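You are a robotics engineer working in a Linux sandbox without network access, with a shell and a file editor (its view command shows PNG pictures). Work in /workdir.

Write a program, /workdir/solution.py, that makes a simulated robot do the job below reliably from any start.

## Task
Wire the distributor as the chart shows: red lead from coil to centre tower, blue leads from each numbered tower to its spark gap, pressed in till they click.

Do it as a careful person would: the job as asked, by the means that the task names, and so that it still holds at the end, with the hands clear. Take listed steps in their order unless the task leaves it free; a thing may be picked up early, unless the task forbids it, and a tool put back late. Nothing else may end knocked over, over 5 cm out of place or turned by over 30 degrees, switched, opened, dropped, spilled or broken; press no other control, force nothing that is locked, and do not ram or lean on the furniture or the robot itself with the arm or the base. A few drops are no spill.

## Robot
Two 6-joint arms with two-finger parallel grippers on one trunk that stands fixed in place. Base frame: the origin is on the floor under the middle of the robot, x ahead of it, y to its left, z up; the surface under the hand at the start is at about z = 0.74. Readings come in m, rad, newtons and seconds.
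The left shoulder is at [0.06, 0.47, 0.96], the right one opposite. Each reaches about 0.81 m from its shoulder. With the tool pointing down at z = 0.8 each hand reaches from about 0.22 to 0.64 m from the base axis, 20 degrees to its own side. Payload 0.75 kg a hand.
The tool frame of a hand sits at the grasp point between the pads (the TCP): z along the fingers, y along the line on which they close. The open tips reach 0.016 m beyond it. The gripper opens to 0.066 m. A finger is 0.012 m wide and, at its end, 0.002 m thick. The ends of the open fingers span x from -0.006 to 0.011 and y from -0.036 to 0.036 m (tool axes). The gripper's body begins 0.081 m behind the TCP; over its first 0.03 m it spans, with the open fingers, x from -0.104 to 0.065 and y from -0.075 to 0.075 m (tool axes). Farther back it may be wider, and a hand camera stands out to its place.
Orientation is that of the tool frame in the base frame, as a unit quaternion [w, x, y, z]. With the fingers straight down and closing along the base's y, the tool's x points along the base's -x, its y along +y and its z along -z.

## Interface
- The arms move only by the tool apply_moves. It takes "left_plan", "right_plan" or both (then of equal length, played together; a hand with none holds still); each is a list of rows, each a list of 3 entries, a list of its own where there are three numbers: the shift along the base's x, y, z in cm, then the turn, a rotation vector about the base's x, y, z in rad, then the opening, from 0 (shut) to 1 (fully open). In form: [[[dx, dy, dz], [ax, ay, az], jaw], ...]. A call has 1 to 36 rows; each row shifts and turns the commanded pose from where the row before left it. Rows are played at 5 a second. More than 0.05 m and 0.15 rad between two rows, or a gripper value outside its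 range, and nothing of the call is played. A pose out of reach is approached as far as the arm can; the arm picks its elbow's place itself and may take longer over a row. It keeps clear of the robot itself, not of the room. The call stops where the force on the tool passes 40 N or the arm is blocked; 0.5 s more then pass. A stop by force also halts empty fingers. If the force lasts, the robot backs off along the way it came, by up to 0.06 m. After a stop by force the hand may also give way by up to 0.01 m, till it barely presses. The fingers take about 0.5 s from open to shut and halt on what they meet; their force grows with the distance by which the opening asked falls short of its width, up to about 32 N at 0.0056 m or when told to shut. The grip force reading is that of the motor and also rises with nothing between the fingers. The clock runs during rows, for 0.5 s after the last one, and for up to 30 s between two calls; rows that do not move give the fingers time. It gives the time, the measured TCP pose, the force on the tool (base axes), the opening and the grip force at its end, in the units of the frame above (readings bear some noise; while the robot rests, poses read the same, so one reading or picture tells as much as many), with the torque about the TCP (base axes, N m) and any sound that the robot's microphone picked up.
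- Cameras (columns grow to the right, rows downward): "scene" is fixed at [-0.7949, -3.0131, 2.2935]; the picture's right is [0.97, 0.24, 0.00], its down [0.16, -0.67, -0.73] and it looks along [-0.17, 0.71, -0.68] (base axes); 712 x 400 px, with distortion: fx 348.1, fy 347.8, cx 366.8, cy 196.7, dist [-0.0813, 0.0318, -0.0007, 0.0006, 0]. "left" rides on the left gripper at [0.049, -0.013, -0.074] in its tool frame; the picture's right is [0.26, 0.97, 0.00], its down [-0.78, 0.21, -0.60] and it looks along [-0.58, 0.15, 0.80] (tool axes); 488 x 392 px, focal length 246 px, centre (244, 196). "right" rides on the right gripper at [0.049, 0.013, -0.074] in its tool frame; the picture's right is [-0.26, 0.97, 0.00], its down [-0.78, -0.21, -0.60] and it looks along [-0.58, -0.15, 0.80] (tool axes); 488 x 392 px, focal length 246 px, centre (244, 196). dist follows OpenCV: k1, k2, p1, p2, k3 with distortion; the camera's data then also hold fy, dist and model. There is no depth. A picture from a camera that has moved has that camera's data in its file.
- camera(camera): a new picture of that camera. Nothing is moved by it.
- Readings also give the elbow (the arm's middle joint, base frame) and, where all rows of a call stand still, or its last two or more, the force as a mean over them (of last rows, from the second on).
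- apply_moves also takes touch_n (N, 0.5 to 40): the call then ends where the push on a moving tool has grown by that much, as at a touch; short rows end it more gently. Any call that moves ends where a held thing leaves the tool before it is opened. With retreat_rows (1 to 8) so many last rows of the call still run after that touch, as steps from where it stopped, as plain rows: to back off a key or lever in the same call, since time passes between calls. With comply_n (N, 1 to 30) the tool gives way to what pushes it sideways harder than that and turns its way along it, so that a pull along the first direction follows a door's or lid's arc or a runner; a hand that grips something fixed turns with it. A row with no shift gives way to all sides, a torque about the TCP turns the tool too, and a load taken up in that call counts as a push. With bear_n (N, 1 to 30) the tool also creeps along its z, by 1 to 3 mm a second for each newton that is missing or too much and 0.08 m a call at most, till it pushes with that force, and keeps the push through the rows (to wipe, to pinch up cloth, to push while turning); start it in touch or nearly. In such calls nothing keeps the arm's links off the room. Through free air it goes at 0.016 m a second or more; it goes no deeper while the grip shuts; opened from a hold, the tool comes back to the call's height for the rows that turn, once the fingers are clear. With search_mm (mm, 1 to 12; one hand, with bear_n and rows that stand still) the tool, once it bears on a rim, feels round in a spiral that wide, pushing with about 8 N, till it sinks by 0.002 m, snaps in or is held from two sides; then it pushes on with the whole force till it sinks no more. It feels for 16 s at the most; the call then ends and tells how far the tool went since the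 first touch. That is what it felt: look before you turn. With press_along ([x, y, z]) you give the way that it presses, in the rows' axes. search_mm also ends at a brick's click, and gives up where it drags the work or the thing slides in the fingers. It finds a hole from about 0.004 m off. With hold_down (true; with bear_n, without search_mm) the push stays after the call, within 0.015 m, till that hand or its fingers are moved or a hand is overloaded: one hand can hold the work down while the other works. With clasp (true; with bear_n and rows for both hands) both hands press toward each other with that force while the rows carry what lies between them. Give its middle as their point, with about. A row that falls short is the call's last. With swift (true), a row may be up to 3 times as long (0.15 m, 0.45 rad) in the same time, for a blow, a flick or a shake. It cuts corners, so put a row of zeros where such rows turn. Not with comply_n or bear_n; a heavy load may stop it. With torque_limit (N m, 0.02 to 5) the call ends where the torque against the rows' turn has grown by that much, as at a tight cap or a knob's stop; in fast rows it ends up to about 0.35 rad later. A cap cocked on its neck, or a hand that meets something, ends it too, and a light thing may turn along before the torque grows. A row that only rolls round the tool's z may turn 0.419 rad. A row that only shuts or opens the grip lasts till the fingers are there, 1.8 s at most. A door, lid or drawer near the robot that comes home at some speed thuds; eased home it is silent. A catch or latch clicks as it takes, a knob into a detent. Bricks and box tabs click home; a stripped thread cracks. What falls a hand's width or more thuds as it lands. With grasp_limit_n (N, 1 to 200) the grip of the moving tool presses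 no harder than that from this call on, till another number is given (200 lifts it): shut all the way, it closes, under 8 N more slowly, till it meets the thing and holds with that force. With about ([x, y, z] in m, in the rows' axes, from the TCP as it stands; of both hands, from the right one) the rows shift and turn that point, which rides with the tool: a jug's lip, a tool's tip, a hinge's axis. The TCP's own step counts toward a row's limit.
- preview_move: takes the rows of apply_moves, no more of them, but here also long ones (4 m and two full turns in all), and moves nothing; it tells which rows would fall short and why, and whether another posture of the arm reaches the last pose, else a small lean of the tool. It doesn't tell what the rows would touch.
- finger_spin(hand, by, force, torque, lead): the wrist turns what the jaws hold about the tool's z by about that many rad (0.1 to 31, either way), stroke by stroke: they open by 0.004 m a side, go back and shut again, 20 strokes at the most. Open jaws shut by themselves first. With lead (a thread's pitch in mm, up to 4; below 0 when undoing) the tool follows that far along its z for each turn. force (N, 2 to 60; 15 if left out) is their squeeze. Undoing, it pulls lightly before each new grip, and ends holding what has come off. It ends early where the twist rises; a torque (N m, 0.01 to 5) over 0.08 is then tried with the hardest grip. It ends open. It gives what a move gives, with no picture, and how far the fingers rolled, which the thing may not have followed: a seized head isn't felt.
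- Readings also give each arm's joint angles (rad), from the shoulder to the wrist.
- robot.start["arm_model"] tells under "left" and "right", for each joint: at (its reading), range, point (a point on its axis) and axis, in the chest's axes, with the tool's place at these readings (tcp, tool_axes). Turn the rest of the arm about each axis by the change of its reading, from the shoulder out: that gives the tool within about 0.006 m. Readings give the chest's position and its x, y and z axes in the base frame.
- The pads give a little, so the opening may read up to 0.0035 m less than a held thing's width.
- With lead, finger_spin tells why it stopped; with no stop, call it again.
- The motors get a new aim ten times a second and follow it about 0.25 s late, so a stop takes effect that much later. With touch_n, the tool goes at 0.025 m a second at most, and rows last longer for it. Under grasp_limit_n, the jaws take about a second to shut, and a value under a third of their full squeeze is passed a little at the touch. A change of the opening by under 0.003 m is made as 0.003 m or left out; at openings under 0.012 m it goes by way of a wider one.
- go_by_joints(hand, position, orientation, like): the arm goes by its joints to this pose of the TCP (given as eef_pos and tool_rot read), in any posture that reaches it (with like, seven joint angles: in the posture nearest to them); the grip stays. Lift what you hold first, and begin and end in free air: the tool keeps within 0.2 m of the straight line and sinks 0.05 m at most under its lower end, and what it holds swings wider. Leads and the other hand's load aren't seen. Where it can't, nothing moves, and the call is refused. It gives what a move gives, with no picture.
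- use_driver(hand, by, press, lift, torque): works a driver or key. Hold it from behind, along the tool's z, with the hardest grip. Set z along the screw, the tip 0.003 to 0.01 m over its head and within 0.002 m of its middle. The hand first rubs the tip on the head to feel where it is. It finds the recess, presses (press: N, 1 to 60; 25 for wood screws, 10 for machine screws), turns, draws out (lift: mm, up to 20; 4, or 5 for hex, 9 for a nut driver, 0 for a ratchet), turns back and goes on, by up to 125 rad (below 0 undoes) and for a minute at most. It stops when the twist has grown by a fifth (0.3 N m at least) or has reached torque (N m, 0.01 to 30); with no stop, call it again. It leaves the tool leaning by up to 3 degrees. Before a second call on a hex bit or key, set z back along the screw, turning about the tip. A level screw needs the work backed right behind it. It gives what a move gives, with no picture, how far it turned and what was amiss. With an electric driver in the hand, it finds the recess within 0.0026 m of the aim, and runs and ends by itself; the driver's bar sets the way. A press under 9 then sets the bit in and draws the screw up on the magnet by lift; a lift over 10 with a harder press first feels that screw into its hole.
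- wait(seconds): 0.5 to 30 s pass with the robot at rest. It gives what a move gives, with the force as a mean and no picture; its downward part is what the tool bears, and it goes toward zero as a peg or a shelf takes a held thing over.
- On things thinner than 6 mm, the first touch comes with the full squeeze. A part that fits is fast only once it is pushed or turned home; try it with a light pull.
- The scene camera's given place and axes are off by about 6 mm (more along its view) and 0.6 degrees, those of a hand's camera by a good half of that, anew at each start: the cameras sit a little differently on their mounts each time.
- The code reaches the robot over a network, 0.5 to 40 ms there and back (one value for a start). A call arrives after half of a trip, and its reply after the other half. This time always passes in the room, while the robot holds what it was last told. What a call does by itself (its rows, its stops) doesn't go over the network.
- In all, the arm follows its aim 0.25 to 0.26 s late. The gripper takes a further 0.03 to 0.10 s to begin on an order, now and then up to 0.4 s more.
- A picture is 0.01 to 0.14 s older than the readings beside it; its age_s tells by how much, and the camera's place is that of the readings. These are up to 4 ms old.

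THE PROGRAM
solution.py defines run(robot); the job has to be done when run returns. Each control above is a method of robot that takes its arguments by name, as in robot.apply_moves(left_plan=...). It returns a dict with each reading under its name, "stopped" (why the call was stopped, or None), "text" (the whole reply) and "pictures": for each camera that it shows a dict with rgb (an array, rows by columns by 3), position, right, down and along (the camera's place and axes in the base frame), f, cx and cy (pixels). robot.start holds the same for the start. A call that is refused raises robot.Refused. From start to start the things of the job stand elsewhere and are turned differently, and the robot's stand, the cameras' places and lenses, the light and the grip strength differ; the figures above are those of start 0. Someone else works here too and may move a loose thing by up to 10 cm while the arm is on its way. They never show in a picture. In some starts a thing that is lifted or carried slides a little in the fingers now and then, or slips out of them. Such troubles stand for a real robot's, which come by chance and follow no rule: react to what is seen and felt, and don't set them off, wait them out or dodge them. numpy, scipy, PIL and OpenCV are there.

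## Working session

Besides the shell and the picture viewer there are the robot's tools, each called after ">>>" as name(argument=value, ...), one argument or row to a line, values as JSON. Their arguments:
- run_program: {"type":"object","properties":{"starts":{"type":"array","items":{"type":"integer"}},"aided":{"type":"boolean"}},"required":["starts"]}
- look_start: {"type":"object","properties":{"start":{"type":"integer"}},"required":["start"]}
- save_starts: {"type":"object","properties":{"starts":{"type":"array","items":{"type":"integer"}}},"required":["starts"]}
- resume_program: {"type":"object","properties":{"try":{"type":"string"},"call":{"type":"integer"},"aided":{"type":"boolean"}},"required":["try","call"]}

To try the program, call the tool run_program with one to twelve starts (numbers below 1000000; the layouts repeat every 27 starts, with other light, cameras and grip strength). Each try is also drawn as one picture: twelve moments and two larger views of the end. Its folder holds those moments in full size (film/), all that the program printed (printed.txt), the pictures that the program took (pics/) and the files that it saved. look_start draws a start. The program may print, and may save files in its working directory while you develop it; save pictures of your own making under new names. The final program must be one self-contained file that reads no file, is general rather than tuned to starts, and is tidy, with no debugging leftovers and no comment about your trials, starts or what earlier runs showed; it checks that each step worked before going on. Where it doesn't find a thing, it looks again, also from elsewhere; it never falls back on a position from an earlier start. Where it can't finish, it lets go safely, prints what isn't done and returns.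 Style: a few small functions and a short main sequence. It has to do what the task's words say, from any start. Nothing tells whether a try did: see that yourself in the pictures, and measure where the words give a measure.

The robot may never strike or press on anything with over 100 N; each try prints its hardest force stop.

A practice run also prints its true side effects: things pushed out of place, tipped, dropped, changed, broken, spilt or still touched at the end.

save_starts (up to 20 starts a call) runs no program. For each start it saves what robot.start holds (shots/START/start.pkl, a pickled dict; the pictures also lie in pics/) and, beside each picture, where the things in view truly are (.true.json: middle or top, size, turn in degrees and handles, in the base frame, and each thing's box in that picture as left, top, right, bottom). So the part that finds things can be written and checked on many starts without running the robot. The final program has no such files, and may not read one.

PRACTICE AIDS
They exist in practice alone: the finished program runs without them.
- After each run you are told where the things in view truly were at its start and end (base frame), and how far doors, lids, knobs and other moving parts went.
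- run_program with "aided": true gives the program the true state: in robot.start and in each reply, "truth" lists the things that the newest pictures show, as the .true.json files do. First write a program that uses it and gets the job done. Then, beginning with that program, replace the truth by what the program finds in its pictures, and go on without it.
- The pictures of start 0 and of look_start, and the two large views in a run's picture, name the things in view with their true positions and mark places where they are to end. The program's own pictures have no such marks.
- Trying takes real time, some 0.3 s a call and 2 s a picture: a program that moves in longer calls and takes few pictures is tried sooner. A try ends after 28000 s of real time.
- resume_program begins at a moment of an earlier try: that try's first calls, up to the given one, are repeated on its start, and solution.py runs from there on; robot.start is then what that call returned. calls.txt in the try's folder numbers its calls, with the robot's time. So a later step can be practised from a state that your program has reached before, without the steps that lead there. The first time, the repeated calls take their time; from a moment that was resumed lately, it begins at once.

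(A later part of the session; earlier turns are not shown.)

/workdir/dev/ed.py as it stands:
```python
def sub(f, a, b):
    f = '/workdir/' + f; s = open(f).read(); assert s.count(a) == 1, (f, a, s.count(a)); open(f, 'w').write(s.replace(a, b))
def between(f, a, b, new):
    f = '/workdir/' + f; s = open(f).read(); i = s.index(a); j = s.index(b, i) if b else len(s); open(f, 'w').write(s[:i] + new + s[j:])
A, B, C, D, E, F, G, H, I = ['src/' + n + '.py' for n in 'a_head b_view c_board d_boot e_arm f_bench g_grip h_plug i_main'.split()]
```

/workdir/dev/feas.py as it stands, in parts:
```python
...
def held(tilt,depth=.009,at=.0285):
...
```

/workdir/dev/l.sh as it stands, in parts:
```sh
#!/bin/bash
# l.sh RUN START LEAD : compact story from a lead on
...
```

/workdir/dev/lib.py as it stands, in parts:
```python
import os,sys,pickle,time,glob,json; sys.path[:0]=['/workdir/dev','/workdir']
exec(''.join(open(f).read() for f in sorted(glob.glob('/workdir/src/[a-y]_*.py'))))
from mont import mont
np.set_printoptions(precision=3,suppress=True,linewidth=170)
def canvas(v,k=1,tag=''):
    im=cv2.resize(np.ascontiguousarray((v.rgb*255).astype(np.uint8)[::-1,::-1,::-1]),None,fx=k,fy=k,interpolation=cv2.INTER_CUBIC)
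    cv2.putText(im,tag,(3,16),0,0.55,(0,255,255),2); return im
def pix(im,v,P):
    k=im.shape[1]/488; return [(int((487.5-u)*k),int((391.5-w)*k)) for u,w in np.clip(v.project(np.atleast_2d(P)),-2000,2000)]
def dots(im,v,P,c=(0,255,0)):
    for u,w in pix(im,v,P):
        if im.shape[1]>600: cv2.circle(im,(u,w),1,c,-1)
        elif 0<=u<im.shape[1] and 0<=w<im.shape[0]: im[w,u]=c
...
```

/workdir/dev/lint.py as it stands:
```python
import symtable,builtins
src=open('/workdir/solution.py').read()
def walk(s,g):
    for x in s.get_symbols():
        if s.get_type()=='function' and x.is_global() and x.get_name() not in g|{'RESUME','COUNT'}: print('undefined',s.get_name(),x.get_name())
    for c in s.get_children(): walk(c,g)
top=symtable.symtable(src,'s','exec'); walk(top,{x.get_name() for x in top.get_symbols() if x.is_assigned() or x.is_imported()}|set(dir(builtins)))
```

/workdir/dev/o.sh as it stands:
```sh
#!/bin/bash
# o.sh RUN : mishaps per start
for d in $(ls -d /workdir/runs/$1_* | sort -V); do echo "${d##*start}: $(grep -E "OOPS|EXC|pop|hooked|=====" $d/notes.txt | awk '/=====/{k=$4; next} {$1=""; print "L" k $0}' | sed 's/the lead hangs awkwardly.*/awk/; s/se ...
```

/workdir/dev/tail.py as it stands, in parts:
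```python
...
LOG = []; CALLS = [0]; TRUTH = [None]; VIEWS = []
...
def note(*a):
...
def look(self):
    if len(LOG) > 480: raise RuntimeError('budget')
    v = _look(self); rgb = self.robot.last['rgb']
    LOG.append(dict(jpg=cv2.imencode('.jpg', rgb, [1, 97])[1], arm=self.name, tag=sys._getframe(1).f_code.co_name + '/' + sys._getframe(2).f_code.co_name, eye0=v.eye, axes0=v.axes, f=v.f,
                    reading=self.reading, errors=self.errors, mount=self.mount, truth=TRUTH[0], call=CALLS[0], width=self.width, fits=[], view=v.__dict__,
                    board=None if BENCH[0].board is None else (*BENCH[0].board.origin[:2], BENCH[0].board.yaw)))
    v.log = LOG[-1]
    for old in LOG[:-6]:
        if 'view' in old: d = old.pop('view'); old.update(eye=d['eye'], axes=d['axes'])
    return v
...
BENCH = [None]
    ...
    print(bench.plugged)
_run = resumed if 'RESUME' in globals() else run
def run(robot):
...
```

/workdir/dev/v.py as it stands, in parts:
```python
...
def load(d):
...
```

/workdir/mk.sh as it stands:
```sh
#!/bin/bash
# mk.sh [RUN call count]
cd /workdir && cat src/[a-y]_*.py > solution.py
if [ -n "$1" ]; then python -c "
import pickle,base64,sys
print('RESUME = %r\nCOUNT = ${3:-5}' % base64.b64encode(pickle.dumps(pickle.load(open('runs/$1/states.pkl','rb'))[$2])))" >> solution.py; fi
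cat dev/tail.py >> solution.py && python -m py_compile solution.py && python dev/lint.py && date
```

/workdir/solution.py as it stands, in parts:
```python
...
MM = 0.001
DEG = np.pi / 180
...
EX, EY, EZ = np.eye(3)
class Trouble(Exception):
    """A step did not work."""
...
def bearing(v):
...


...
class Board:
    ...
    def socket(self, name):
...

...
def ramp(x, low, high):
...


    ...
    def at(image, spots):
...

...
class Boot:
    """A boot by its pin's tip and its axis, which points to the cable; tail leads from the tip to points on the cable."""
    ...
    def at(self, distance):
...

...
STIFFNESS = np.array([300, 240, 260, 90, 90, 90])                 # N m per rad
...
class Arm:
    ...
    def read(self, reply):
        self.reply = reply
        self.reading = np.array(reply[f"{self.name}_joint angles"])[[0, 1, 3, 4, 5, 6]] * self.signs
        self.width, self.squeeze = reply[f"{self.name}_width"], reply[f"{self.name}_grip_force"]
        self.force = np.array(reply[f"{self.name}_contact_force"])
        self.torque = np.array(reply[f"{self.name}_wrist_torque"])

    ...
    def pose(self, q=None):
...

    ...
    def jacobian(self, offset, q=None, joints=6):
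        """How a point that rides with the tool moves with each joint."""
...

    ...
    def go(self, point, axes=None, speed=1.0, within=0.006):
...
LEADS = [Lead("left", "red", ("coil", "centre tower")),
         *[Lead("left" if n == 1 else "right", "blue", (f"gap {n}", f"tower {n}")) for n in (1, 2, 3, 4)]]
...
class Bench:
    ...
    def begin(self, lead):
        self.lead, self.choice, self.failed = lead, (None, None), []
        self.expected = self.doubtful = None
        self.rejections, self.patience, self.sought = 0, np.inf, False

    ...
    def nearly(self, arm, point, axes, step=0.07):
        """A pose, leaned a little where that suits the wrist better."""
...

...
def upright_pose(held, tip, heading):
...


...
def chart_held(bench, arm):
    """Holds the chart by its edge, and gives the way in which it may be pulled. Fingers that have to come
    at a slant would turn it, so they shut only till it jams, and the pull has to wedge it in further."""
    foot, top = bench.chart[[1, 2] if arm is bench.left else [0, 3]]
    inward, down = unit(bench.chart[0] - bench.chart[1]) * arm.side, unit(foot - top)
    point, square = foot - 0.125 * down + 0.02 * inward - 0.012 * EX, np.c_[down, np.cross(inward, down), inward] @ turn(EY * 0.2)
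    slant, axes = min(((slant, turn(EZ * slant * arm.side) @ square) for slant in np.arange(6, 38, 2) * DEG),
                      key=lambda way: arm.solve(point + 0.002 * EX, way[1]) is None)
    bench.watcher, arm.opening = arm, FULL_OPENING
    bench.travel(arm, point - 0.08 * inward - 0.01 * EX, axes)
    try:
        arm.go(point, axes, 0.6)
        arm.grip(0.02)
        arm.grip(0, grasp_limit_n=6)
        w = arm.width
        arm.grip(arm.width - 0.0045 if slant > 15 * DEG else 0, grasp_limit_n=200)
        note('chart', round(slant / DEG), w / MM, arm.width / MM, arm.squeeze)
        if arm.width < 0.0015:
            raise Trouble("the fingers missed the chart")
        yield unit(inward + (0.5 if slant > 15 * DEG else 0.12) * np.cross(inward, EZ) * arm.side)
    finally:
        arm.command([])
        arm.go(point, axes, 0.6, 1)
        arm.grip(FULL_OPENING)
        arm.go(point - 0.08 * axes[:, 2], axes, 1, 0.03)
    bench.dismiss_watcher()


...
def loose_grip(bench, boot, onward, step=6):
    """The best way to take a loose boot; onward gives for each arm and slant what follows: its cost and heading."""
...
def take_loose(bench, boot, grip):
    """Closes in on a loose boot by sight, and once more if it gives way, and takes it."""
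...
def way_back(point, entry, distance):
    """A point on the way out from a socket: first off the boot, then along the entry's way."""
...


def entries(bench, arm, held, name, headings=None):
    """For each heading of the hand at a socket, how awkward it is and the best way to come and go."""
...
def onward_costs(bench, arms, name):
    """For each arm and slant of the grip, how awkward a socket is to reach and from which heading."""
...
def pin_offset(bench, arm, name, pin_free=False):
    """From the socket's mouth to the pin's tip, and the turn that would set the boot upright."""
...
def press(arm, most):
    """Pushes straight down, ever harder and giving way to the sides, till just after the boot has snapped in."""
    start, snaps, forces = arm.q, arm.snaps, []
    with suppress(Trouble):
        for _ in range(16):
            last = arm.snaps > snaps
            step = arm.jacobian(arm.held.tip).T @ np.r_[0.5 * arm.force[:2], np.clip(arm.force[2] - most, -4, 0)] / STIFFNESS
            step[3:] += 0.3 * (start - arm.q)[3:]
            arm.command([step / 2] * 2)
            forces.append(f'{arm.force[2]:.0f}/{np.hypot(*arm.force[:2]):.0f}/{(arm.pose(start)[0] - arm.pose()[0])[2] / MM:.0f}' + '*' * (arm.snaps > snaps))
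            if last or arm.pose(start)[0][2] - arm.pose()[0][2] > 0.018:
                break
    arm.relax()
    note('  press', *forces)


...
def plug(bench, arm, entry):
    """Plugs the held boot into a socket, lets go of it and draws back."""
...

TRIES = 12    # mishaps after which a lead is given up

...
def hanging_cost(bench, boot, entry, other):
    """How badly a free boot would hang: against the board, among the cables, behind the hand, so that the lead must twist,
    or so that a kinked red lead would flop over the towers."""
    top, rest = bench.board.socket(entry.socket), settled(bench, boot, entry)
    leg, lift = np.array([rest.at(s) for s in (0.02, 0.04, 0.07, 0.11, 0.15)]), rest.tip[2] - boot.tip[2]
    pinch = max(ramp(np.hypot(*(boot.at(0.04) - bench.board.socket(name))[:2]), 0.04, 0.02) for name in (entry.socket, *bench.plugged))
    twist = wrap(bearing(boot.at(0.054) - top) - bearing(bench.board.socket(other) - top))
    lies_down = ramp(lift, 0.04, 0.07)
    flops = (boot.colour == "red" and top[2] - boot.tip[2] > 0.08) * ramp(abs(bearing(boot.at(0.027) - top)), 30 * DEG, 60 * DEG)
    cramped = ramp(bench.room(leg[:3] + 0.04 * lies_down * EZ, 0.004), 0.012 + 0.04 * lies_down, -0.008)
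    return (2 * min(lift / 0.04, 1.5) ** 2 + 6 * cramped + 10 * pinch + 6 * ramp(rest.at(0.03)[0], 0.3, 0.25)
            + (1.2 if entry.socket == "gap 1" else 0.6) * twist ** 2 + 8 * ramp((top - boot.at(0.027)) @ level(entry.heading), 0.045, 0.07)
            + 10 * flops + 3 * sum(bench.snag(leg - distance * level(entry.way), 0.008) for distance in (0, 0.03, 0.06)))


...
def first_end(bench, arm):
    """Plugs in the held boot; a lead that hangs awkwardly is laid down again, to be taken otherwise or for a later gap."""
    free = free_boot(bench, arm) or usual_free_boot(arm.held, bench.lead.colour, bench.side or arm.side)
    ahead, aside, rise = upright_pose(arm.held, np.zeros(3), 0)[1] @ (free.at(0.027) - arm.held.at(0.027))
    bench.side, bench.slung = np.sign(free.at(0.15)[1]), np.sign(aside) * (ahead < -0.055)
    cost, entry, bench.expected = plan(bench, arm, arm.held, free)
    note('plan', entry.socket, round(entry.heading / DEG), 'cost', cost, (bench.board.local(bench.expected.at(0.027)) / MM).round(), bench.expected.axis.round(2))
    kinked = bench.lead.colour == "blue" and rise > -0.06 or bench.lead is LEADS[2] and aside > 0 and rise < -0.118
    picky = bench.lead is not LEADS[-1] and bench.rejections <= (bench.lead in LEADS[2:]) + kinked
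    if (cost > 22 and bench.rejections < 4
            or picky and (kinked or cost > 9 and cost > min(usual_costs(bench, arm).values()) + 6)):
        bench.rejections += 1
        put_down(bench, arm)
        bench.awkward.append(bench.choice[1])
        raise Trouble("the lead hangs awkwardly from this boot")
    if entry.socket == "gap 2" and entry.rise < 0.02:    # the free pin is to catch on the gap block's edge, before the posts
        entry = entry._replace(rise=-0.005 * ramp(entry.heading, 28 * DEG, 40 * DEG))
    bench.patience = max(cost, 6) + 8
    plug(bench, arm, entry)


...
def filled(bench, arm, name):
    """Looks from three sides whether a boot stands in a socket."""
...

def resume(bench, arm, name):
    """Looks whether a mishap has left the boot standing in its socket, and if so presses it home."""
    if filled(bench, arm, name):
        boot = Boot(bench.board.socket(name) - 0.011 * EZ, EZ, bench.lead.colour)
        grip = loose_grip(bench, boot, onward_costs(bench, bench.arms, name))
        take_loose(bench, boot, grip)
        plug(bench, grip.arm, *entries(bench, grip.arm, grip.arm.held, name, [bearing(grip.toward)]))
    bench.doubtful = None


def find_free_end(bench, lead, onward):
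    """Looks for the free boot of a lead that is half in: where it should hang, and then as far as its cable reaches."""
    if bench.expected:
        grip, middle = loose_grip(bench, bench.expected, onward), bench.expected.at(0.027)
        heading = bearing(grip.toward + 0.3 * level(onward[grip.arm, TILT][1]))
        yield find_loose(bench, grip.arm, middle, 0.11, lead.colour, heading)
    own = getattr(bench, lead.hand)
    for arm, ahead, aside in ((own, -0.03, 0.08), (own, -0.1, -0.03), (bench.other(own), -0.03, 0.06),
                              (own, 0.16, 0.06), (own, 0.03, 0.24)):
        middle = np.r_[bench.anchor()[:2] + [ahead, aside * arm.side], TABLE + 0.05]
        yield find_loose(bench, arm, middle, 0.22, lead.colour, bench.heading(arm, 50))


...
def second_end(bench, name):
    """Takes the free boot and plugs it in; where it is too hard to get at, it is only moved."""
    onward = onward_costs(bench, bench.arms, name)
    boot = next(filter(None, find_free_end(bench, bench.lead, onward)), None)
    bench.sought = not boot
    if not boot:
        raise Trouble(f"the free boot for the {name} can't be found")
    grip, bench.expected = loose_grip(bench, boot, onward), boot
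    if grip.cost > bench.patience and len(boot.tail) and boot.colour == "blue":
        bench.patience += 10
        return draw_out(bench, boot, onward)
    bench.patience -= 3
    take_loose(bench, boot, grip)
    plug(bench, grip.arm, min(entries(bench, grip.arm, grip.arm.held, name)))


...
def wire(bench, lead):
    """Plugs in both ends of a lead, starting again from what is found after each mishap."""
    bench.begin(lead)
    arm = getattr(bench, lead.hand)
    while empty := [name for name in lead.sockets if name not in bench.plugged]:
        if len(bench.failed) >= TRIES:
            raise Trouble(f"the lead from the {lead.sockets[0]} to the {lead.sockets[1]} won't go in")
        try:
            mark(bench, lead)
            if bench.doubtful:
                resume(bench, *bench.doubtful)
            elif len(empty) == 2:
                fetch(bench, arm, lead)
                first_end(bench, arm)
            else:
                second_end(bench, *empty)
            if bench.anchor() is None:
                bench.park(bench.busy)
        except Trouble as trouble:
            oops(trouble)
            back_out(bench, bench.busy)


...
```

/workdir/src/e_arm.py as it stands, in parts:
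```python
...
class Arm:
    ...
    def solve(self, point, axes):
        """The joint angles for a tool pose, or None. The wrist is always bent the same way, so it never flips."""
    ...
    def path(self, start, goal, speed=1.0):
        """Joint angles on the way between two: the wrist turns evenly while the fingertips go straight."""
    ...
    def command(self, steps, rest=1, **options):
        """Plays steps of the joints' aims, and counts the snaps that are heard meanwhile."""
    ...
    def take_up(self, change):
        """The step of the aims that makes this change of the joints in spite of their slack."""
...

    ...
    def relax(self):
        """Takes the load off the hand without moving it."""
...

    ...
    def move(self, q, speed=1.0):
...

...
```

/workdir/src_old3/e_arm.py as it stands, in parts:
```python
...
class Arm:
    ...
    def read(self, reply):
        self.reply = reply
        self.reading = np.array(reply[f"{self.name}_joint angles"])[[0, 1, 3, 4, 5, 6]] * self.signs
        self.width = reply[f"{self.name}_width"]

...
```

```bash
cd /workdir/dev && cat > e91.py <<'EOF'
from ed import *
sub(E, """self.width, self.squeeze = reply[f"{self.name}_width"], reply[f"{self.name}_grip_force"]""", """self.width = reply[f"{self.name}_width"]""")
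sub(G, ", arm.squeeze)", ")")
sub(H, '''    """Pushes straight down, ever harder and giving way to the sides, till just after the boot has snapped in."""
''', '''    """Pushes straight down, ever harder and giving way to the sides, till just after the boot has snapped in; most below 0 pulls."""
''')
sub(H, """            step = arm.jacobian(arm.held.tip).T @ np.r_[0.5 * arm.force[:2], np.clip(arm.force[2] - most, -4, 0)] / STIFFNESS
""", """            more = np.clip(most - arm.force[2], -4 * (most < 0), 4 * (most > 0))
            step = arm.jacobian(arm.held.tip).T @ np.r_[0.5 * arm.force[:2], -more] / STIFFNESS
""")
sub(H, "if last or arm.pose(start)[0][2] - arm.pose()[0][2] > 0.018:", "if last or abs(arm.pose(start)[0] - arm.pose()[0])[2] > 0.018:")
sub(I, """ramp(abs(bearing(boot.at(0.027) - top)), 30 * DEG, 60 * DEG)
""", """ramp(abs(bearing(boot.at(0.027) - bench.board.socket("coil"))), 30 * DEG, 60 * DEG)
""")
sub(I, """    flops = (boot.colour == "red" and top[2] - boot.tip[2] > 0.08) * ramp(abs(bearing(boot.at(0.027) - bench.board.socket("coil"))), 30 * DEG, 60 * DEG)
""", """    behind_coil = ramp(abs(bearing(boot.at(0.027) - top)), 60 * DEG, 30 * DEG) * (entry.socket == "coil")
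    flops = (boot.colour == "red" and top[2] - boot.tip[2] > 0.08) * (1 - behind_coil)
""")
between(I, "def resume(", "def find_free_end", '''def take_standing(bench, arms, name):
    """Takes hold of the boot that stands in a socket."""
    boot = Boot(bench.board.socket(name) - 0.012 * EZ, EZ, bench.lead.colour)
    grip = loose_grip(bench, boot, onward_costs(bench, arms, name))
    take_loose(bench, boot, grip)
    return grip.arm, next(entries(bench, grip.arm, grip.arm.held, name, [bearing(grip.toward)]))


def resume(bench, arm, name):
    """Looks whether a mishap has left the boot standing in its socket, and if so presses it home."""
    if filled(bench, arm, name):
        plug(bench, *take_standing(bench, bench.arms, name))
    bench.doubtful = None


def start_afresh(bench, arm):
    """Pulls out the first end of a lead whose second end won't go in, to plug it in otherwise."""
    name = next(name for name in bench.lead.sockets if name in bench.plugged)
    bench.plugged, bench.setbacks = tuple(other for other in bench.plugged if other != name), 0
    if not filled(bench, arm, name):
        bench.dropped = True
        raise Trouble(f"the boot has come out of the {name}")
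    bench.doubtful = arm, name
    _, entry = take_standing(bench, [arm], name)
    press(arm, -34)
    if pin_offset(bench, arm, name, True)[0][2] < -4 * MM:
        raise Trouble(f"the boot won't come out of the {name}")
    bench.doubtful = None
    point, axes = upright_pose(arm.held, bench.board.socket(name) + 0.05 * EZ, entry.heading)
    for distance in (0, 0.11):
        arm.go(*bench.nearly(arm, way_back(point, entry, distance), axes), 0.7, 0.02)
    first_end(bench, arm)


''')
sub(I, """    bench.patience = max(cost, 6) + 8
    plug(bench, arm, entry)
""", """    bench.patience, bench.setbacks, bench.sought = max(cost, 6) + 8, 0, False
    plug(bench, arm, entry)
    bench.failed.append(bench.choice)    # should the lead have to come out again
""")
sub(I, """    bench.sought = not boot
""", """    bench.sought, bench.setbacks = not boot, bench.setbacks + (1 if boot else 2.5)
""")
sub(I, """            else:
                second_end(bench, *empty)
""", """            elif bench.setbacks < 5:
                second_end(bench, *empty)
            else:
                start_afresh(bench, arm)
""")
sub(I, "TRIES = 12 ", "TRIES = 18 ")
sub(F, "self.rejections, self.patience, self.sought = 0, np.inf, False", "self.rejections, self.setbacks, self.patience, self.sought = 0, 0, np.inf, False")
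sub('dev/tail.py', "_run = resumed", '''import os
if 'FORCE' in globals():
    _second = second_end; DONE = set()
    def second_end(bench, name):
        if LEADS.index(bench.lead) in FORCE and bench.lead not in DONE: DONE.add(bench.lead); bench.setbacks = 9; return
        _second(bench, name)
if 'UPTO' in globals():
    _wire = wire
    def wire(bench, lead):
        if LEADS.index(lead) > UPTO: raise RuntimeError('upto')
        _wire(bench, lead)
_run = resumed''')
sub('mk.sh', "cat dev/tail.py", 'echo "$X" >> solution.py; cat dev/tail.py')
sub('dev/tail.py', "len(LOG) > 480", "len(LOG) > 700")
EOF
python e91.py; cd ..; X="FORCE=(0,1,2,3,4)" ./mk.sh
```

```text
undefined wire UPTO
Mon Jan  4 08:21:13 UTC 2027
```

```bash
cd /workdir && sed -i 's/(1 if boot else 2.5)/(1 if boot else 3)/; s/bench.setbacks < 5/bench.setbacks < 6/' src/i_main.py && X="FORCE=(0,1,2,3,4); UPTO=9" ./mk.sh
```

```text
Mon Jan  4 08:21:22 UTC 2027
```

>>> run_program(
  starts=[214,106,112,116],
  aided=true,
)

```text
start 214: the program ran to its end; ended at 2218 s after 1436 calls; force stops 0; side effects: none; picture: runs/064_start214/film.png
truly, at the start (base frame, m): red ignition lead middle [0.346, 0.121, 0.745]; lead boot middle [0.274, 0.093, 0.748], turned -115.0 degrees; lead boot middle [0.33, 0.025, 0.748], turned -87.0 degrees; blue ignition lead middle [0.506, 0.344, 0.744]; lead boot middle [0.383, 0.326, 0.748], turned -71.0 degrees; lead boot middle [0.397, 0.284, 0.748], turned -71.0 degrees; blue ignition lead middle [0.451, -0.244, 0.747]; lead boot middle [0.335, -0.216, 0.748], turned -68.0 degrees; lead boot middle [0.355, -0.254, 0.749], turned -65.0 degrees; blue ignition lead middle [0.458, -0.385, 0.744]; lead boot middle [0.34, -0.346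, 0.748], turned -98.0 degrees; lead boot middle [0.334, -0.39, 0.748], turned -98.0 degrees; blue ignition lead middle [0.475, -0.536, 0.744]; lead boot middle [0.369, -0.471, 0.748], turned -111.0 degrees; lead boot middle [0.353, -0.512, 0.748], turned -111.0 degrees
truly, at the end (base frame, m): red ignition lead middle [0.577, -0.004, 0.958]; lead boot middle [0.53, -0.051, 0.901], turned -111.0 degrees; lead boot middle [0.53, 0.054, 0.898], turned -174.0 degrees; blue ignition lead middle [0.468, -0.049, 0.974]; lead boot middle [0.553, -0.026, 0.895], turned -102.0 degrees; lead boot middle [0.418, -0.035, 0.831], turned -130.0 degrees; blue ignition lead middle [0.489, -0.122, 0.958]; lead boot middle [0.418, -0.14, 0.831], turned -25.0 degrees; lead boot middle [0.554, -0.074, 0.895], turned -35.0 degrees; blue ignition lead middle [0.448, -0.146, 0.976]; lead boot middle [0.418, -0.194, 0.831], turned 9.0 degrees; lead boot middle [0.506, -0.074, 0.895], turned 7.0 degrees; blue ignition lead middle [0.443, -0.075, 0.968]; lead boot middle [0.506, -0.026, 0.895], turned 10.0 degrees; lead boot middle [0.418, -0.088, 0.831], turned 17.0 degrees
All five leads are in.

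start 106: the program ran to its end; ended at 2008 s after 1286 calls; force stops 0; side effects: none; picture: runs/064_start106/film.png
truly, at the start (base frame, m): red ignition lead middle [0.346, 0.121, 0.745]; lead boot middle [0.274, 0.093, 0.748], turned -115.0 degrees; lead boot middle [0.33, 0.025, 0.748], turned -87.0 degrees; blue ignition lead middle [0.506, 0.344, 0.744]; lead boot middle [0.383, 0.326, 0.748], turned -71.0 degrees; lead boot middle [0.397, 0.284, 0.748], turned -71.0 degrees; blue ignition lead middle [0.451, -0.244, 0.747]; lead boot middle [0.335, -0.216, 0.748], turned -68.0 degrees; lead boot middle [0.355, -0.254, 0.749], turned -65.0 degrees; blue ignition lead middle [0.458, -0.385, 0.744]; lead boot middle [0.34, -0.346, 0.748], turned -98.0 degrees; lead boot middle [0.334, -0.39, 0.748], turned -98.0 degrees; blue ignition lead middle [0.475, -0.536, 0.744]; lead boot middle [0.369, -0.471, 0.748], turned -111.0 degrees; lead boot middle [0.353, -0.512, 0.748], turned -111.0 degrees
truly, at the end (base frame, m): red ignition lead middle [0.578, -0.002, 0.959]; lead boot middle [0.531, -0.051, 0.901], turned -94.0 degrees; lead boot middle [0.53, 0.055, 0.898], turned -176.0 degrees; blue ignition lead middle [0.468, -0.047, 0.975]; lead boot middle [0.554, -0.026, 0.895], turned -100.0 degrees; lead boot middle [0.418, -0.035, 0.831], turned -129.0 degrees; blue ignition lead middle [0.488, -0.122, 0.958]; lead boot middle [0.418, -0.141, 0.831], turned -28.0 degrees; lead boot middle [0.554, -0.074, 0.895], turned -30.0 degrees; blue ignition lead middle [0.448, -0.146, 0.976]; lead boot middle [0.418, -0.194, 0.831], turned 8.0 degrees; lead boot middle [0.506, -0.074, 0.895], turned 12.0 degrees; blue ignition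 lead middle [0.446, -0.075, 0.969]; lead boot middle [0.506, -0.026, 0.895], turned -2.0 degrees; lead boot middle [0.418, -0.088, 0.831], turned 12.0 degrees
All five leads are in.

start 112: the program ran to its end; ended at 1865 s after 1254 calls; force stops 0; side effects: none; picture: runs/064_start112/film.png
truly, at the start (base frame, m): red ignition lead middle [0.457, 0.191, 0.744]; lead boot middle [0.349, 0.186, 0.748], turned -75.0 degrees; lead boot middle [0.361, 0.143, 0.748], turned -75.0 degrees; blue ignition lead middle [0.467, 0.293, 0.744]; lead boot middle [0.343, 0.302, 0.748], turned -84.0 degrees; lead boot middle [0.347, 0.258, 0.748], turned -84.0 degrees; blue ignition lead middle [0.488, -0.337, 0.744]; lead boot middle [0.381, -0.276, 0.748], turned -110.0 degrees; lead boot middle [0.366, -0.317, 0.748], turned -110.0 degrees; blue ignition lead middle [0.484, -0.426, 0.744]; lead boot middle [0.367, -0.384, 0.748], turned -100.0 degrees; lead boot middle [0.36, -0.427, 0.748], turned -100.0 degrees; blue ignition lead middle [0.557, -0.509, 0.744]; lead boot middle [0.436, -0.48, 0.748], turned -93.0 degrees; lead boot middle [0.434, -0.524, 0.748], turned -93.0 degrees; wiring chart middle [0.721, 0.026, 0.873], turned -74.0 degrees
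truly, at the end (base frame, m): red ignition lead middle [0.532, 0.001, 1.002]; lead boot middle [0.53, 0.055, 0.898], turned -143.0 degrees; lead boot middle [0.53, -0.05, 0.901], turned -151.0 degrees; blue ignition lead middle [0.47, -0.048, 0.975]; lead boot middle [0.554, -0.026, 0.895], turned -123.0 degrees; lead boot middle [0.418, -0.035, 0.831], turned -117.0 degrees; blue ignition lead middle [0.45, -0.076, 0.972]; lead boot middle [0.506, -0.026, 0.895], turned -41.0 degrees; lead boot middle [0.418, -0.088, 0.831], turned -22.0 degrees; blue ignition lead middle [0.465, -0.109, 0.976]; lead boot middle [0.418, -0.141, 0.831], turned -6.0 degrees; lead boot middle [0.554, -0.074, 0.895], turned 7.0 degrees; blue ignition lead middle [0.446, -0.145, 0.976]; lead boot middle [0.418, -0.194, 0.831], turned 25.0 degrees; lead boot middle [0.506, -0.074, 0.895], turned 24.0 degrees
All five leads are in.

start 116: the program ran to its end; ended at 2041 s after 1365 calls; force stops 0; side effects: none; picture: runs/064_start116/film.png
truly, at the start (base frame, m): red ignition lead middle [0.447, 0.319, 0.745]; lead boot middle [0.356, 0.347, 0.748], turned -116.0 degrees; lead boot middle [0.336, 0.312, 0.748], turned -114.0 degrees; blue ignition lead middle [0.418, 0.454, 0.744]; lead boot middle [0.312, 0.519, 0.748], turned -111.0 degrees; lead boot middle [0.296, 0.478, 0.748], turned -111.0 degrees; blue ignition lead middle [0.456, -0.055, 0.746]; lead boot middle [0.346, -0.01, 0.75], turned 61.0 degrees; lead boot middle [0.336, -0.035, 0.748], turned 86.0 degrees; blue ignition lead middle [0.495, -0.153, 0.744]; lead boot middle [0.371, -0.159, 0.748], turned -77.0 degrees; lead boot middle [0.381, -0.202, 0.748], turned -77.0 degrees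; blue ignition lead middle [0.532, -0.224, 0.744]; lead boot middle [0.418, -0.272, 0.748], turned -57.0 degrees; lead boot middle [0.441, -0.309, 0.748], turned -57.0 degrees
truly, at the end (base frame, m): red ignition lead middle [0.555, 0.197, 0.99]; lead boot middle [0.53, 0.15, 0.901], turned -97.0 degrees; lead boot middle [0.53, 0.254, 0.898], turned -172.0 degrees; blue ignition lead middle [0.458, 0.149, 0.972]; lead boot middle [0.553, 0.174, 0.895], turned -114.0 degrees; lead boot middle [0.418, 0.165, 0.831], turned -152.0 degrees; blue ignition lead middle [0.449, 0.045, 0.976]; lead boot middle [0.506, 0.125, 0.895], turned -167.0 degrees; lead boot middle [0.418, 0.006, 0.831], turned -161.0 degrees; blue ignition lead middle [0.466, 0.093, 0.975]; lead boot middle [0.418, 0.059, 0.831], turned -18.0 degrees; lead boot middle [0.554, 0.126, 0.895], turned -22.0 degrees; blue ignition lead middle [0.459, 0.127, 0.976]; lead boot middle [0.506, 0.174, 0.895], turned -111.0 degrees; lead boot middle [0.418, 0.112, 0.831], turned -5.0 degrees
All five leads are in.
```

```bash
cd /workdir; dev/o.sh 064; for s in 214 106; do N=9 dev/l.sh 064 $s 0; done; grep -h -A1 "pop" runs/064_*/notes.txt | grep press | cut -c1-140 | head -20
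```

```text
106: L0 p39 !! False (heard: pop);L1 p115 boot won't come out of the gap 1 start_afresh;L2 p185 boot won't come out of the gap 2 start_afresh;L3 p256 boot won't come out of the gap 3 start_afresh;L4 p324 boot won't come out of the gap 4 start_afresh;
112: L0 p39 boot won't come out of the coil start_afresh;L1 p110 boot won't come out of the gap 1 start_afresh;L2 p188 boot won't come out of the gap 2 start_afresh;L3 p252 boot won't come out of the gap 3 start_afresh;L4 p318 !! False (heard: pop);
116: L0 p38 !! False (heard: pop);L1 p107 boot won't come out of the gap 1 start_afresh;L1 p154 hk;L2 p192 boot won't come out of the gap 2 start_afresh;L3 p267 boot won't come out of the gap 3 start_afresh;L4 p337 boot won't come out of the gap 4 start_afresh;
214: L0 p22 awk;L0 p56 boot won't come out of the coil start_afresh;L1 p126 boot won't come out of the gap 1 start_afresh;L2 p212 boot won't come out of the gap 2 start_afresh;L3 p311 boot won't come out of the gap 3 start_afresh;L4 p381 boot won't come out of the gap 4 start_afresh;
p11 chosen red [.269 .089 .747] 38;p22 free [8 35 -100] [.03 -.79 .62];p22 plan coil -65 $39.44 [83 126 58] [-.7 -.35 .62];p22 !! awk;p25 chosen red [.26 .202 .745] 38;p34 free [2 54 -118] [-.04 -.46 .89];p34 plan coil -85 $8.77 [102 121 40] [-.46 .01 .89];p51 take l [48 118 160] [0 0 1] $.04 h -103 .00 38 28 ();p56 !! boot won't come out of the coil start_afresh;
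p11 chosen red [.326 .024 .747] 22;p20 free [-0 55 -117] [-.04 -.46 .89];p20 plan coil -85 $6.83 [104 123 41] [-.46 0 .89];p35 take l [49 118 160] [0 0 1] $.05 h -103 .00 38 28 ();p46 free [-19 58 -122] [.1 -.45 .89];p46 plan coil -100 $4.77 [109 126 36] [-.46 -.02 .89];p64 take l [103 123 40] [-.49 -.01 .87] $2.88 h -103 -.14 30 28;p87 ch [.394 .282 .747] 38;p93 free [1 68 -80] [-.05 .22 .97];
c128 p39   press -5/5/0 -9/1/0 -9/2/-1 -12/9/-2 -5/7/-10 -2/5/-26
c1129 p318   press -1/2/0 -6/2/0 -7/0/-0 -10/2/-0 -13/1/-1 -14/2/-1 -16/1/-2 -16/3/-3 -12/9/-7 -11/9/-8 -9/9/-12 -3/2/-29
c123 p38   press -2/1/0 -5/1/0 -8/2/0 -11/4/0 -12/5/-0 -14/2/-1 -15/3/-1 -15/2/-2 -13/6/-7 -10/3/-7 -14/4/-7 -11/5/-7 -15/5/-8 -11/3/-8
```

```bash
cd /workdir && grep -h -B3 "won't come out" runs/064_*/notes.txt | cut -c1-190 | head -60; grep -h -B6 -A3 "pop" runs/064_start112/notes.txt | cut -c1-190
```

```text
c343 p114 !! False (stopped in row 3 (left hand): the arm was blocked; the commanded pose is now the measured one)
c344 p114   press 2/7/0 -4/1/0 -8/1/0 -14/1/-1 -15/1/-1 -16/4/0 -17/4/-0 -19/3/-1 -20/6/-1 -22/7/-1 -23/7/-1 -24/5/-2
c345 p115   off [  1.8  -0.5 -11. ] [-2. -1.] 231 0.68
c345 p115 OOPS the boot won't come out of the gap 1 start_afresh
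--
c606 p184 held [ 3.1 -0.5  7.1] [-0.788 -0.001 -0.616] 16.00
c623 p184   press 0/6/0 -5/1/-0 -8/1/-0 -10/1/-0 -13/1/-0 -16/1/-0 -19/2/-1 -20/3/-1 -21/5/-1 -21/8/-1 -23/4/-2 -23/2/-2 -25/2/-3 -27/5/-3 -27/5/-4 -28/7/-4
c624 p185   off [-1.3 -3.  -9.3] [ 1.4 -0.8] 87 0.43
c624 p185 OOPS the boot won't come out of the gap 2 start_afresh
--
c863 p255 held [2.7 0.6 5.7] [-0.788  0.006 -0.616] 16.00
c880 p255   press 4/6/-0 -4/1/-0 -7/0/0 -12/1/-0 -10/2/-0 -12/5/-1 -14/4/-2 -15/2/-2 -15/7/-2 -16/5/-2 -16/5/-3 -20/5/-3 -19/6/-3 -19/4/-3 -18/7/-3 -20/5/-3
c881 p256   off [-1.9 -5.5 -9.1] [ 0.3 -1.1] 87 0.35
c881 p256 OOPS the boot won't come out of the gap 3 start_afresh
--
c1112 p323 held [-0.  -1.6  7.4] [-0.787 -0.002 -0.617] 16.00
c1129 p323   press 5/8/-1 4/6/-1 -1/3/-1 -8/1/-1 -13/1/-1 -17/2/-2 -19/3/-2 -20/1/-2 -20/4/-2 -21/4/-2 -24/4/-2 -23/4/-3 -24/4/-4 -25/4/-4 -26/6/-4 -28/5/-4
c1130 p324   off [  0.    0.  -11.2] [ 1.  -0.6] 98 0.52
c1130 p324 OOPS the boot won't come out of the gap 4 start_afresh
--
c124 p38 !! False (stopped in row 3 (left hand): the arm was blocked; the commanded pose is now the measured one)
c125 p38   press 2/9/0 -2/2/-0 -4/4/-1 -11/2/-1 -16/2/-1 -16/2/-2 -19/5/-2 -20/1/-2 -22/4/-2 -25/2/-2 -25/2/-2 -31/10/-3
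c126 p39   off [  0.2  -1.4 -11.7] [1.5 1.1] 244 0.67
c126 p39 OOPS the boot won't come out of the coil start_afresh
--
c371 p109 !! False (stopped in row 3 (left hand): the arm was blocked; the commanded pose is now the measured one)
c372 p109   press -4/1/-1 -9/1/-1 -10/4/-1 -13/2/-1 -17/3/-2 -18/4/-2 -18/4/-2 -20/2/-3 -24/7/-4
c373 p110   off [  1.    0.2 -11. ] [-3.3 -0.8] 161 0.71
c373 p110 OOPS the boot won't come out of the gap 1 start_afresh
--
c619 p187 held [ 1.4 -0.4 10.3] [-0.786 -0.011 -0.618] 16.10
c636 p187   press 3/5/-0 0/4/-0 -9/2/-0 -13/1/-1 -12/1/-1 -14/4/-1 -16/3/-2 -15/7/-3 -13/7/-3 -14/6/-3 -17/9/-3 -17/6/-3 -18/6/-3 -17/5/-3 -21/5/-3 -21/7/-3
c637 p188   off [  0.1   0.7 -11.3] [ 1.  -0.2] 90 0.59
c637 p188 OOPS the boot won't come out of the gap 2 start_afresh
--
c867 p251 held [ 2.9 -0.4 10. ] [-0.788 -0.011 -0.616] 16.10
c884 p251   press -2/4/0 -10/1/-0 -10/3/-0 -12/2/-0 -12/2/-1 -14/4/-1 -15/4/-2 -13/3/-3 -15/5/-3 -14/3/-3 -18/4/-3 -19/5/-3 -19/3/-3 -21/2/-3 -21/4/-3 -22/4/-3
c885 p252   off [ -0.1   0.6 -10.2] [ 1.5 -0.7] 96 0.75
c885 p252 OOPS the boot won't come out of the gap 3 start_afresh
--
c340 p106   press 4/5/-0 -3/4/-0 -7/1/-0 -10/1/-0 -13/3/-1 -14/5/-1 -18/3/-1 -17/4/-1 -22/3/-1 -23/4/-1 -25/3/-2 -22/8/-2 -29/5/-2 -28/1/-2 -29/11/-2 -28/8/-2
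c341 p107 pivot 31 0.72 0.65
c341 p107   off [ -5.5   1.8 -13.5] [ 3.5 -1.4] 200 0.72
c341 p107 OOPS the boot won't come out of the gap 1 start_afresh
--
c639 p191 !! False (stopped in row 2 (right hand): the arm was blocked; the commanded pose is now the measured one)
c640 p191   press -3/4/-0 -11/2/-0 -6/6/0 -11/1/0 -14/2/-1 -15/3/-1 -15/6/-2 -20/10/-2 -20/7/-2 -22/2/-3 -24/7/-2 -26/6/-4 -24/8/-6
c641 p192   off [ -0.2   0.  -11.3] [1.8 2.5] 87 0.61
c641 p192 OOPS the boot won't come out of the gap 2 start_afresh
--
c902 p266 !! False (stopped in row 3 (right hand): the arm was blocked; the commanded pose is now the measured one)
c903 p266   press 3/7/-0 -3/6/-0 -9/1/-1 -10/3/-0 -15/1/-1 -16/3/-1 -17/3/-1 -20/9/-2 -17/2/-3 -24/6/-3 -20/7/-3 -22/7/-3 -22/7/-3 -26/11/-4
c904 p267   off [ 0.9  5.4 -9.6] [-1.1 -9.6] 98 0.46
c904 p267 OOPS the boot won't come out of the gap 3 start_afresh
--
c1153 p336 !! False (stopped in row 3 (right hand): the arm was blocked; the commanded pose is now the measured one)
c1154 p336   press 2/9/-0 -4/0/-0 -8/1/-1 -10/1/-1 -12/3/-1 -17/1/-1 -18/3/-1 -20/7/-1 -21/3/-3 -21/5/-3 -22/6/-3 -22/8/-3 -25/7/-3 -23/6/-4 -26/7/-4
c1155 p337   off [  0.2   1.8 -11.6] [ 0.9 -0.1] 91 0.52
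c1155 p337 OOPS the boot won't come out of the gap 4 start_afresh
--
c1099 p311 ===== 4 9 1633.00
c1102 p312 filled gap 4 1.00 0.62
c1104 p313 filled gap 4 1.00 0.91
c1106 p314 filled gap 4 1.00 0.91
c1106 p314 take r [ -64. -131.   94.] [0. 0. 1.] cost 0.08 h 89 0.00 38 28 ()
c1116 p318 held [ 1.6 -0.2  6.9] [-0.787 -0.009 -0.617] 16.10
c1127 p318 !! False (heard: pop)
c1129 p318   press -1/2/0 -6/2/0 -7/0/-0 -10/2/-0 -13/1/-1 -14/2/-1 -16/1/-2 -16/3/-3 -12/9/-7 -11/9/-8 -9/9/-12 -3/2/-29
c1130 p319   off [12.9  2.9 16. ] [-2.7  0.4] 122 0.77
c1137 p321 seen ((2.07 0.94)) pairs ()
```

```bash
cd /workdir && grep -h "  press" runs/064_start112/notes.txt | cut -c1-150 | head -8; python - <<'EOF'
import pickle
st=pickle.load(open('/workdir/runs/064_start112/states.pkl','rb')); print({k:(v['lead'],len(v['plugged'])) for k,v in st.items()})
EOF
sed -n '/^def press/,/^def grip_higher/p' src/h_plug.py; sed -n 120,126p runs/064_start112/calls.txt | cut -c1-300
```

```text
c87 p29   press 6/2/2 7/5/4 12/4/5 14/1/6 17/1/8 19/2/11* 22/2/11*
c125 p38   press 2/9/0 -2/2/-0 -4/4/-1 -11/2/-1 -16/2/-1 -16/2/-2 -19/5/-2 -20/1/-2 -22/4/-2 -25/2/-2 -25/2/-2 -31/10/-3
c173 p50   press 4/5/-0 8/2/1 11/4/1 14/3/1 17/2/1 17/4/2 20/6/3 23/3/3 26/4/4 29/4/3 28/8/3 31/6/3 30/3/3 29/2/3 29/3/3 29/4/3
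c195 p52   press 2/6/-0 6/1/1 10/1/2 12/4/2 12/4/1 16/4/2 20/1/2 24/3/2 26/4/2 30/7/1 33/4/1 34/3/1 32/1/1 32/1/2 34/6/2 35/3/2
c254 p76   press 4/7/1 8/1/4 12/5/6 14/2/10* 18/4/11*
c335 p100   press 3/3/0 4/6/-0 6/1/2 5/10/2 8/6/3 12/5/5 15/5/5 17/7/5 18/5/7 17/9/10* 24/2/10*
c372 p109   press -4/1/-1 -9/1/-1 -10/4/-1 -13/2/-1 -17/3/-2 -18/4/-2 -18/4/-2 -20/2/-3 -24/7/-4
c427 p121   press 4/2/-0 4/6/0 9/2/0 8/2/1 11/10/1 12/9/1 15/10/2 15/9/2 26/2/4 27/3/4 28/3/4 25/6/4 29/6/4 28/7/4 28/6/4 32/1/3
{30: (0, 0), 96: (0, 1), 136: (0, 0), 204: (0, 1), 271: (1, 2), 344: (1, 3), 389: (1, 2), 455: (1, 3), 535: (2, 4), 603: (2, 5), 653: (2, 4), 719: (2, 5), 780: (3, 6), 851: (3, 7), 901: (3, 6), 965: (3, 7), 1029: (4, 8), 1099: (4, 9), 1176: (4, 9)}
def press(arm, most):
    """Pushes straight down, ever harder and giving way to the sides, till just after the boot has snapped in; most below 0 pulls."""
    start, snaps, forces = arm.q, arm.snaps, []
    with suppress(Trouble):
        for _ in range(16):
            last = arm.snaps > snaps
            more = np.clip(most - arm.force[2], -4 * (most < 0), 4 * (most > 0))
            step = arm.jacobian(arm.held.tip).T @ np.r_[0.5 * arm.force[:2], -more] / STIFFNESS
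            step[3:] += 0.3 * (start - arm.q)[3:]
            arm.command([step / 2] * 2)
            forces.append(f'{arm.force[2]:.0f}/{np.hypot(*arm.force[:2]):.0f}/{(arm.pose(start)[0] - arm.pose()[0])[2] / MM:.0f}' + '*' * (arm.snaps > snaps))
            if last or abs(arm.pose(start)[0] - arm.pose()[0])[2] > 0.018:
                break
    arm.relax()
    note('  press', *forces)


def grip_higher(arm):
120 207.8 s apply_moves
121 208.9 s apply_moves
122 210.0 s apply_moves
123 211.2 s apply_moves
124 212.2 s apply_moves
125 213.6 s apply_moves
126 213.6 s camera
```

```bash
cd /workdir && cp dev/tail.py dev/tail_plain.py && cd dev && python - <<'EOF'
import sys; sys.path.insert(0,'.')
from ed import *
sub('dev/tail.py', "_run = resumed", '''_press = press; NP = [0]
def press(arm, most):
    if most > 0: return _press(arm, most)
    z0 = arm.pose()[0]; NP[0] += 1
    def A():
        arm.command([], rest=15, bear_n=30, press_along=[0, 0, 1]); arm.aim = arm.reading - arm.sag
    def jerk(F, n):
        step = arm.jacobian(arm.held.tip)[2] * F / STIFFNESS
        arm.command([arm.take_up(step / n) for _ in range(n)], rest=2)
    def line(d):
        arm.move(arm.solve(arm.pose()[0] + d * EZ, arm.pose()[1]), 2)
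    V = [('bear', A), ('jerk35', lambda: jerk(35, 3)), ('line6', lambda: line(.06))]
    k = (NP[0] + int(BENCH[0].board.origin[1] * 1e5)) % 3
    for name, f in V[k:] + V[:k] + [('jerk50', lambda: jerk(50, 2))]:
        with suppress(Trouble): f()
        d = (arm.pose()[0] - z0) / MM
        note('PULL', name, arm.force, d.round(), (arm.aim - arm.reading).round(2), arm.width / MM)
        with suppress(Trouble): arm.relax()
        if d[2] > 14: break
_run = resumed''')
EOF
cd ..; X="FORCE=(0,1); UPTO=1" ./mk.sh
```

```text
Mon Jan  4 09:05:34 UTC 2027
```

>>> run_program(
  starts=[112,116,106,113],
)

```text
start 112: the program ran to its end; ended at 750 s after 479 calls; force stops 2, the hardest at 40 N; side effects: none; picture: runs/065_start112/film.png
truly, at the start (base frame, m): red ignition lead middle [0.457, 0.191, 0.744]; lead boot middle [0.349, 0.186, 0.748], turned -75.0 degrees; lead boot middle [0.361, 0.143, 0.748], turned -75.0 degrees; blue ignition lead middle [0.467, 0.293, 0.744]; lead boot middle [0.343, 0.302, 0.748], turned -84.0 degrees; lead boot middle [0.347, 0.258, 0.748], turned -84.0 degrees; blue ignition lead middle [0.488, -0.337, 0.744]; lead boot middle [0.381, -0.276, 0.748], turned -110.0 degrees; lead boot middle [0.366, -0.317, 0.748], turned -110.0 degrees; blue ignition lead middle [0.484, -0.426, 0.744]; lead boot middle [0.367, -0.384, 0.748], turned -100.0 degrees; lead boot middle [0.36, -0.427, 0.748], turned -100.0 degrees; blue ignition lead middle [0.557, -0.509, 0.744]; lead boot middle [0.436, -0.48, 0.748], turned -93.0 degrees; lead boot middle [0.434, -0.524, 0.748], turned -93.0 degrees; wiring chart middle [0.721, 0.026, 0.873], turned -74.0 degrees
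truly, at the end (base frame, m): red ignition lead middle [0.534, 0.001, 1.003]; lead boot middle [0.53, -0.05, 0.901], turned -108.0 degrees; blue ignition lead middle [0.467, -0.041, 0.976]; lead boot middle [0.554, -0.026, 0.895], turned -120.0 degrees; blue ignition lead middle [0.488, -0.337, 0.744]; lead boot middle [0.381, -0.276, 0.748], turned -110.0 degrees; lead boot middle [0.366, -0.317, 0.748], turned -110.0 degrees; blue ignition lead middle [0.484, -0.426, 0.744]; lead boot middle [0.367, -0.384, 0.748], turned -100.0 degrees; lead boot middle [0.36, -0.427, 0.748], turned -100.0 degrees; blue ignition lead middle [0.557, -0.509, 0.744]; lead boot middle [0.436, -0.48, 0.748], turned -93.0 degrees; lead boot middle [0.434, -0.524, 0.748], turned -93.0 degrees
RuntimeError('upto')

start 116: the program ran to its end; ended at 796 s after 470 calls; force stops 3, the hardest at 40 N; side effects: none; picture: runs/065_start116/film.png
truly, at the start (base frame, m): red ignition lead middle [0.447, 0.319, 0.745]; lead boot middle [0.356, 0.347, 0.748], turned -116.0 degrees; lead boot middle [0.336, 0.312, 0.748], turned -114.0 degrees; blue ignition lead middle [0.418, 0.454, 0.744]; lead boot middle [0.312, 0.519, 0.748], turned -111.0 degrees; lead boot middle [0.296, 0.478, 0.748], turned -111.0 degrees; blue ignition lead middle [0.456, -0.055, 0.746]; lead boot middle [0.346, -0.01, 0.75], turned 61.0 degrees; lead boot middle [0.336, -0.035, 0.748], turned 86.0 degrees; blue ignition lead middle [0.495, -0.153, 0.744]; lead boot middle [0.371, -0.159, 0.748], turned -77.0 degrees; lead boot middle [0.381, -0.202, 0.748], turned -77.0 degrees; blue ignition lead middle [0.532, -0.224, 0.744]; lead boot middle [0.418, -0.272, 0.748], turned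 -57.0 degrees; lead boot middle [0.441, -0.309, 0.748], turned -57.0 degrees
truly, at the end (base frame, m): red ignition lead middle [0.555, 0.197, 0.99]; lead boot middle [0.53, 0.149, 0.901], turned -98.0 degrees; lead boot middle [0.53, 0.254, 0.898], turned -175.0 degrees; blue ignition lead middle [0.459, 0.167, 0.975]; lead boot middle [0.553, 0.174, 0.895], turned -112.0 degrees; lead boot middle [0.417, 0.165, 0.832], turned -137.0 degrees; blue ignition lead middle [0.456, -0.055, 0.746]; lead boot middle [0.346, -0.01, 0.75], turned 61.0 degrees; lead boot middle [0.336, -0.035, 0.748], turned 86.0 degrees; blue ignition lead middle [0.495, -0.153, 0.744]; lead boot middle [0.371, -0.159, 0.748], turned -77.0 degrees; lead boot middle [0.381, -0.202, 0.748], turned -77.0 degrees; blue ignition lead middle [0.532, -0.224, 0.744]; lead boot middle [0.418, -0.272, 0.748], turned -57.0 degrees; lead boot middle [0.441, -0.309, 0.748], turned -57.0 degrees
RuntimeError('upto')

start 106: the program ran to its end; ended at 1326 s after 899 calls; force stops 2, the hardest at 40 N; side effects: none; picture: runs/065_start106/film.png
truly, at the start (base frame, m): red ignition lead middle [0.346, 0.121, 0.745]; lead boot middle [0.274, 0.093, 0.748], turned -115.0 degrees; lead boot middle [0.33, 0.025, 0.748], turned -87.0 degrees; blue ignition lead middle [0.506, 0.344, 0.744]; lead boot middle [0.383, 0.326, 0.748], turned -71.0 degrees; lead boot middle [0.397, 0.284, 0.748], turned -71.0 degrees; blue ignition lead middle [0.451, -0.244, 0.747]; lead boot middle [0.335, -0.216, 0.748], turned -68.0 degrees; lead boot middle [0.355, -0.254, 0.749], turned -65.0 degrees; blue ignition lead middle [0.458, -0.385, 0.744]; lead boot middle [0.34, -0.346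, 0.748], turned -98.0 degrees; lead boot middle [0.334, -0.39, 0.748], turned -98.0 degrees; blue ignition lead middle [0.475, -0.536, 0.744]; lead boot middle [0.369, -0.471, 0.748], turned -111.0 degrees; lead boot middle [0.353, -0.512, 0.748], turned -111.0 degrees
truly, at the end (base frame, m): red ignition lead middle [0.548, 0.002, 0.927]; lead boot middle [0.531, -0.05, 0.901], turned -126.0 degrees; lead boot middle [0.53, 0.054, 0.898], turned -111.0 degrees; blue ignition lead middle [0.465, -0.04, 0.977]; lead boot middle [0.553, -0.026, 0.895], turned -166.0 degrees; blue ignition lead middle [0.451, -0.244, 0.747]; lead boot middle [0.335, -0.216, 0.748], turned -68.0 degrees; lead boot middle [0.355, -0.254, 0.749], turned -65.0 degrees; blue ignition lead middle [0.458, -0.385, 0.744]; lead boot middle [0.34, -0.346, 0.748], turned -98.0 degrees; lead boot middle [0.334, -0.39, 0.748], turned -98.0 degrees; blue ignition lead middle [0.475, -0.536, 0.744]; lead boot middle [0.369, -0.471, 0.748], turned -111.0 degrees; lead boot middle [0.353, -0.512, 0.748], turned -111.0 degrees
RuntimeError('upto')

start 113: the program ran to its end; ended at 778 s after 449 calls; force stops 2, the hardest at 40 N; side effects: none; picture: runs/065_start113/film.png
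truly, at the start (base frame, m): red ignition lead middle [0.4, 0.277, 0.744]; lead boot middle [0.292, 0.272, 0.748], turned -76.0 degrees; lead boot middle [0.303, 0.23, 0.748], turned -76.0 degrees; blue ignition lead middle [0.433, 0.44, 0.744]; lead boot middle [0.311, 0.416, 0.748], turned -69.0 degrees; lead boot middle [0.327, 0.375, 0.748], turned -69.0 degrees; blue ignition lead middle [0.454, -0.184, 0.744]; lead boot middle [0.333, -0.154, 0.748], turned -94.0 degrees; lead boot middle [0.33, -0.197, 0.748], turned -94.0 degrees; blue ignition lead middle [0.476, -0.314, 0.744]; lead boot middle [0.361, -0.267, 0.748], turned -102.0 degrees; lead boot middle [0.352, -0.31, 0.748], turned -102.0 degrees; blue ignition lead middle [0.441, -0.377, 0.744]; lead boot middle [0.319, -0.352, 0.748], turned -91.0 degrees; lead boot middle [0.318, -0.396, 0.748], turned -91.0 degrees
truly, at the end (base frame, m): red ignition lead middle [0.535, 0.101, 1.003]; lead boot middle [0.53, 0.154, 0.898], turned -128.0 degrees; lead boot middle [0.53, 0.05, 0.901], turned -123.0 degrees; blue ignition lead middle [0.466, 0.063, 0.976]; lead boot middle [0.553, 0.074, 0.895], turned -102.0 degrees; lead boot middle [0.418, 0.065, 0.831], turned -129.0 degrees; blue ignition lead middle [0.454, -0.184, 0.744]; lead boot middle [0.333, -0.154, 0.748], turned -94.0 degrees; lead boot middle [0.33, -0.197, 0.748], turned -94.0 degrees; blue ignition lead middle [0.476, -0.314, 0.744]; lead boot middle [0.361, -0.267, 0.748], turned -102.0 degrees; lead boot middle [0.352, -0.31, 0.748], turned -102.0 degrees; blue ignition lead middle [0.441, -0.377, 0.744]; lead boot middle [0.319, -0.352, 0.748], turned -91.0 degrees; lead boot middle [0.318, -0.396, 0.748], turned -91.0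 degrees
RuntimeError('upto')
```

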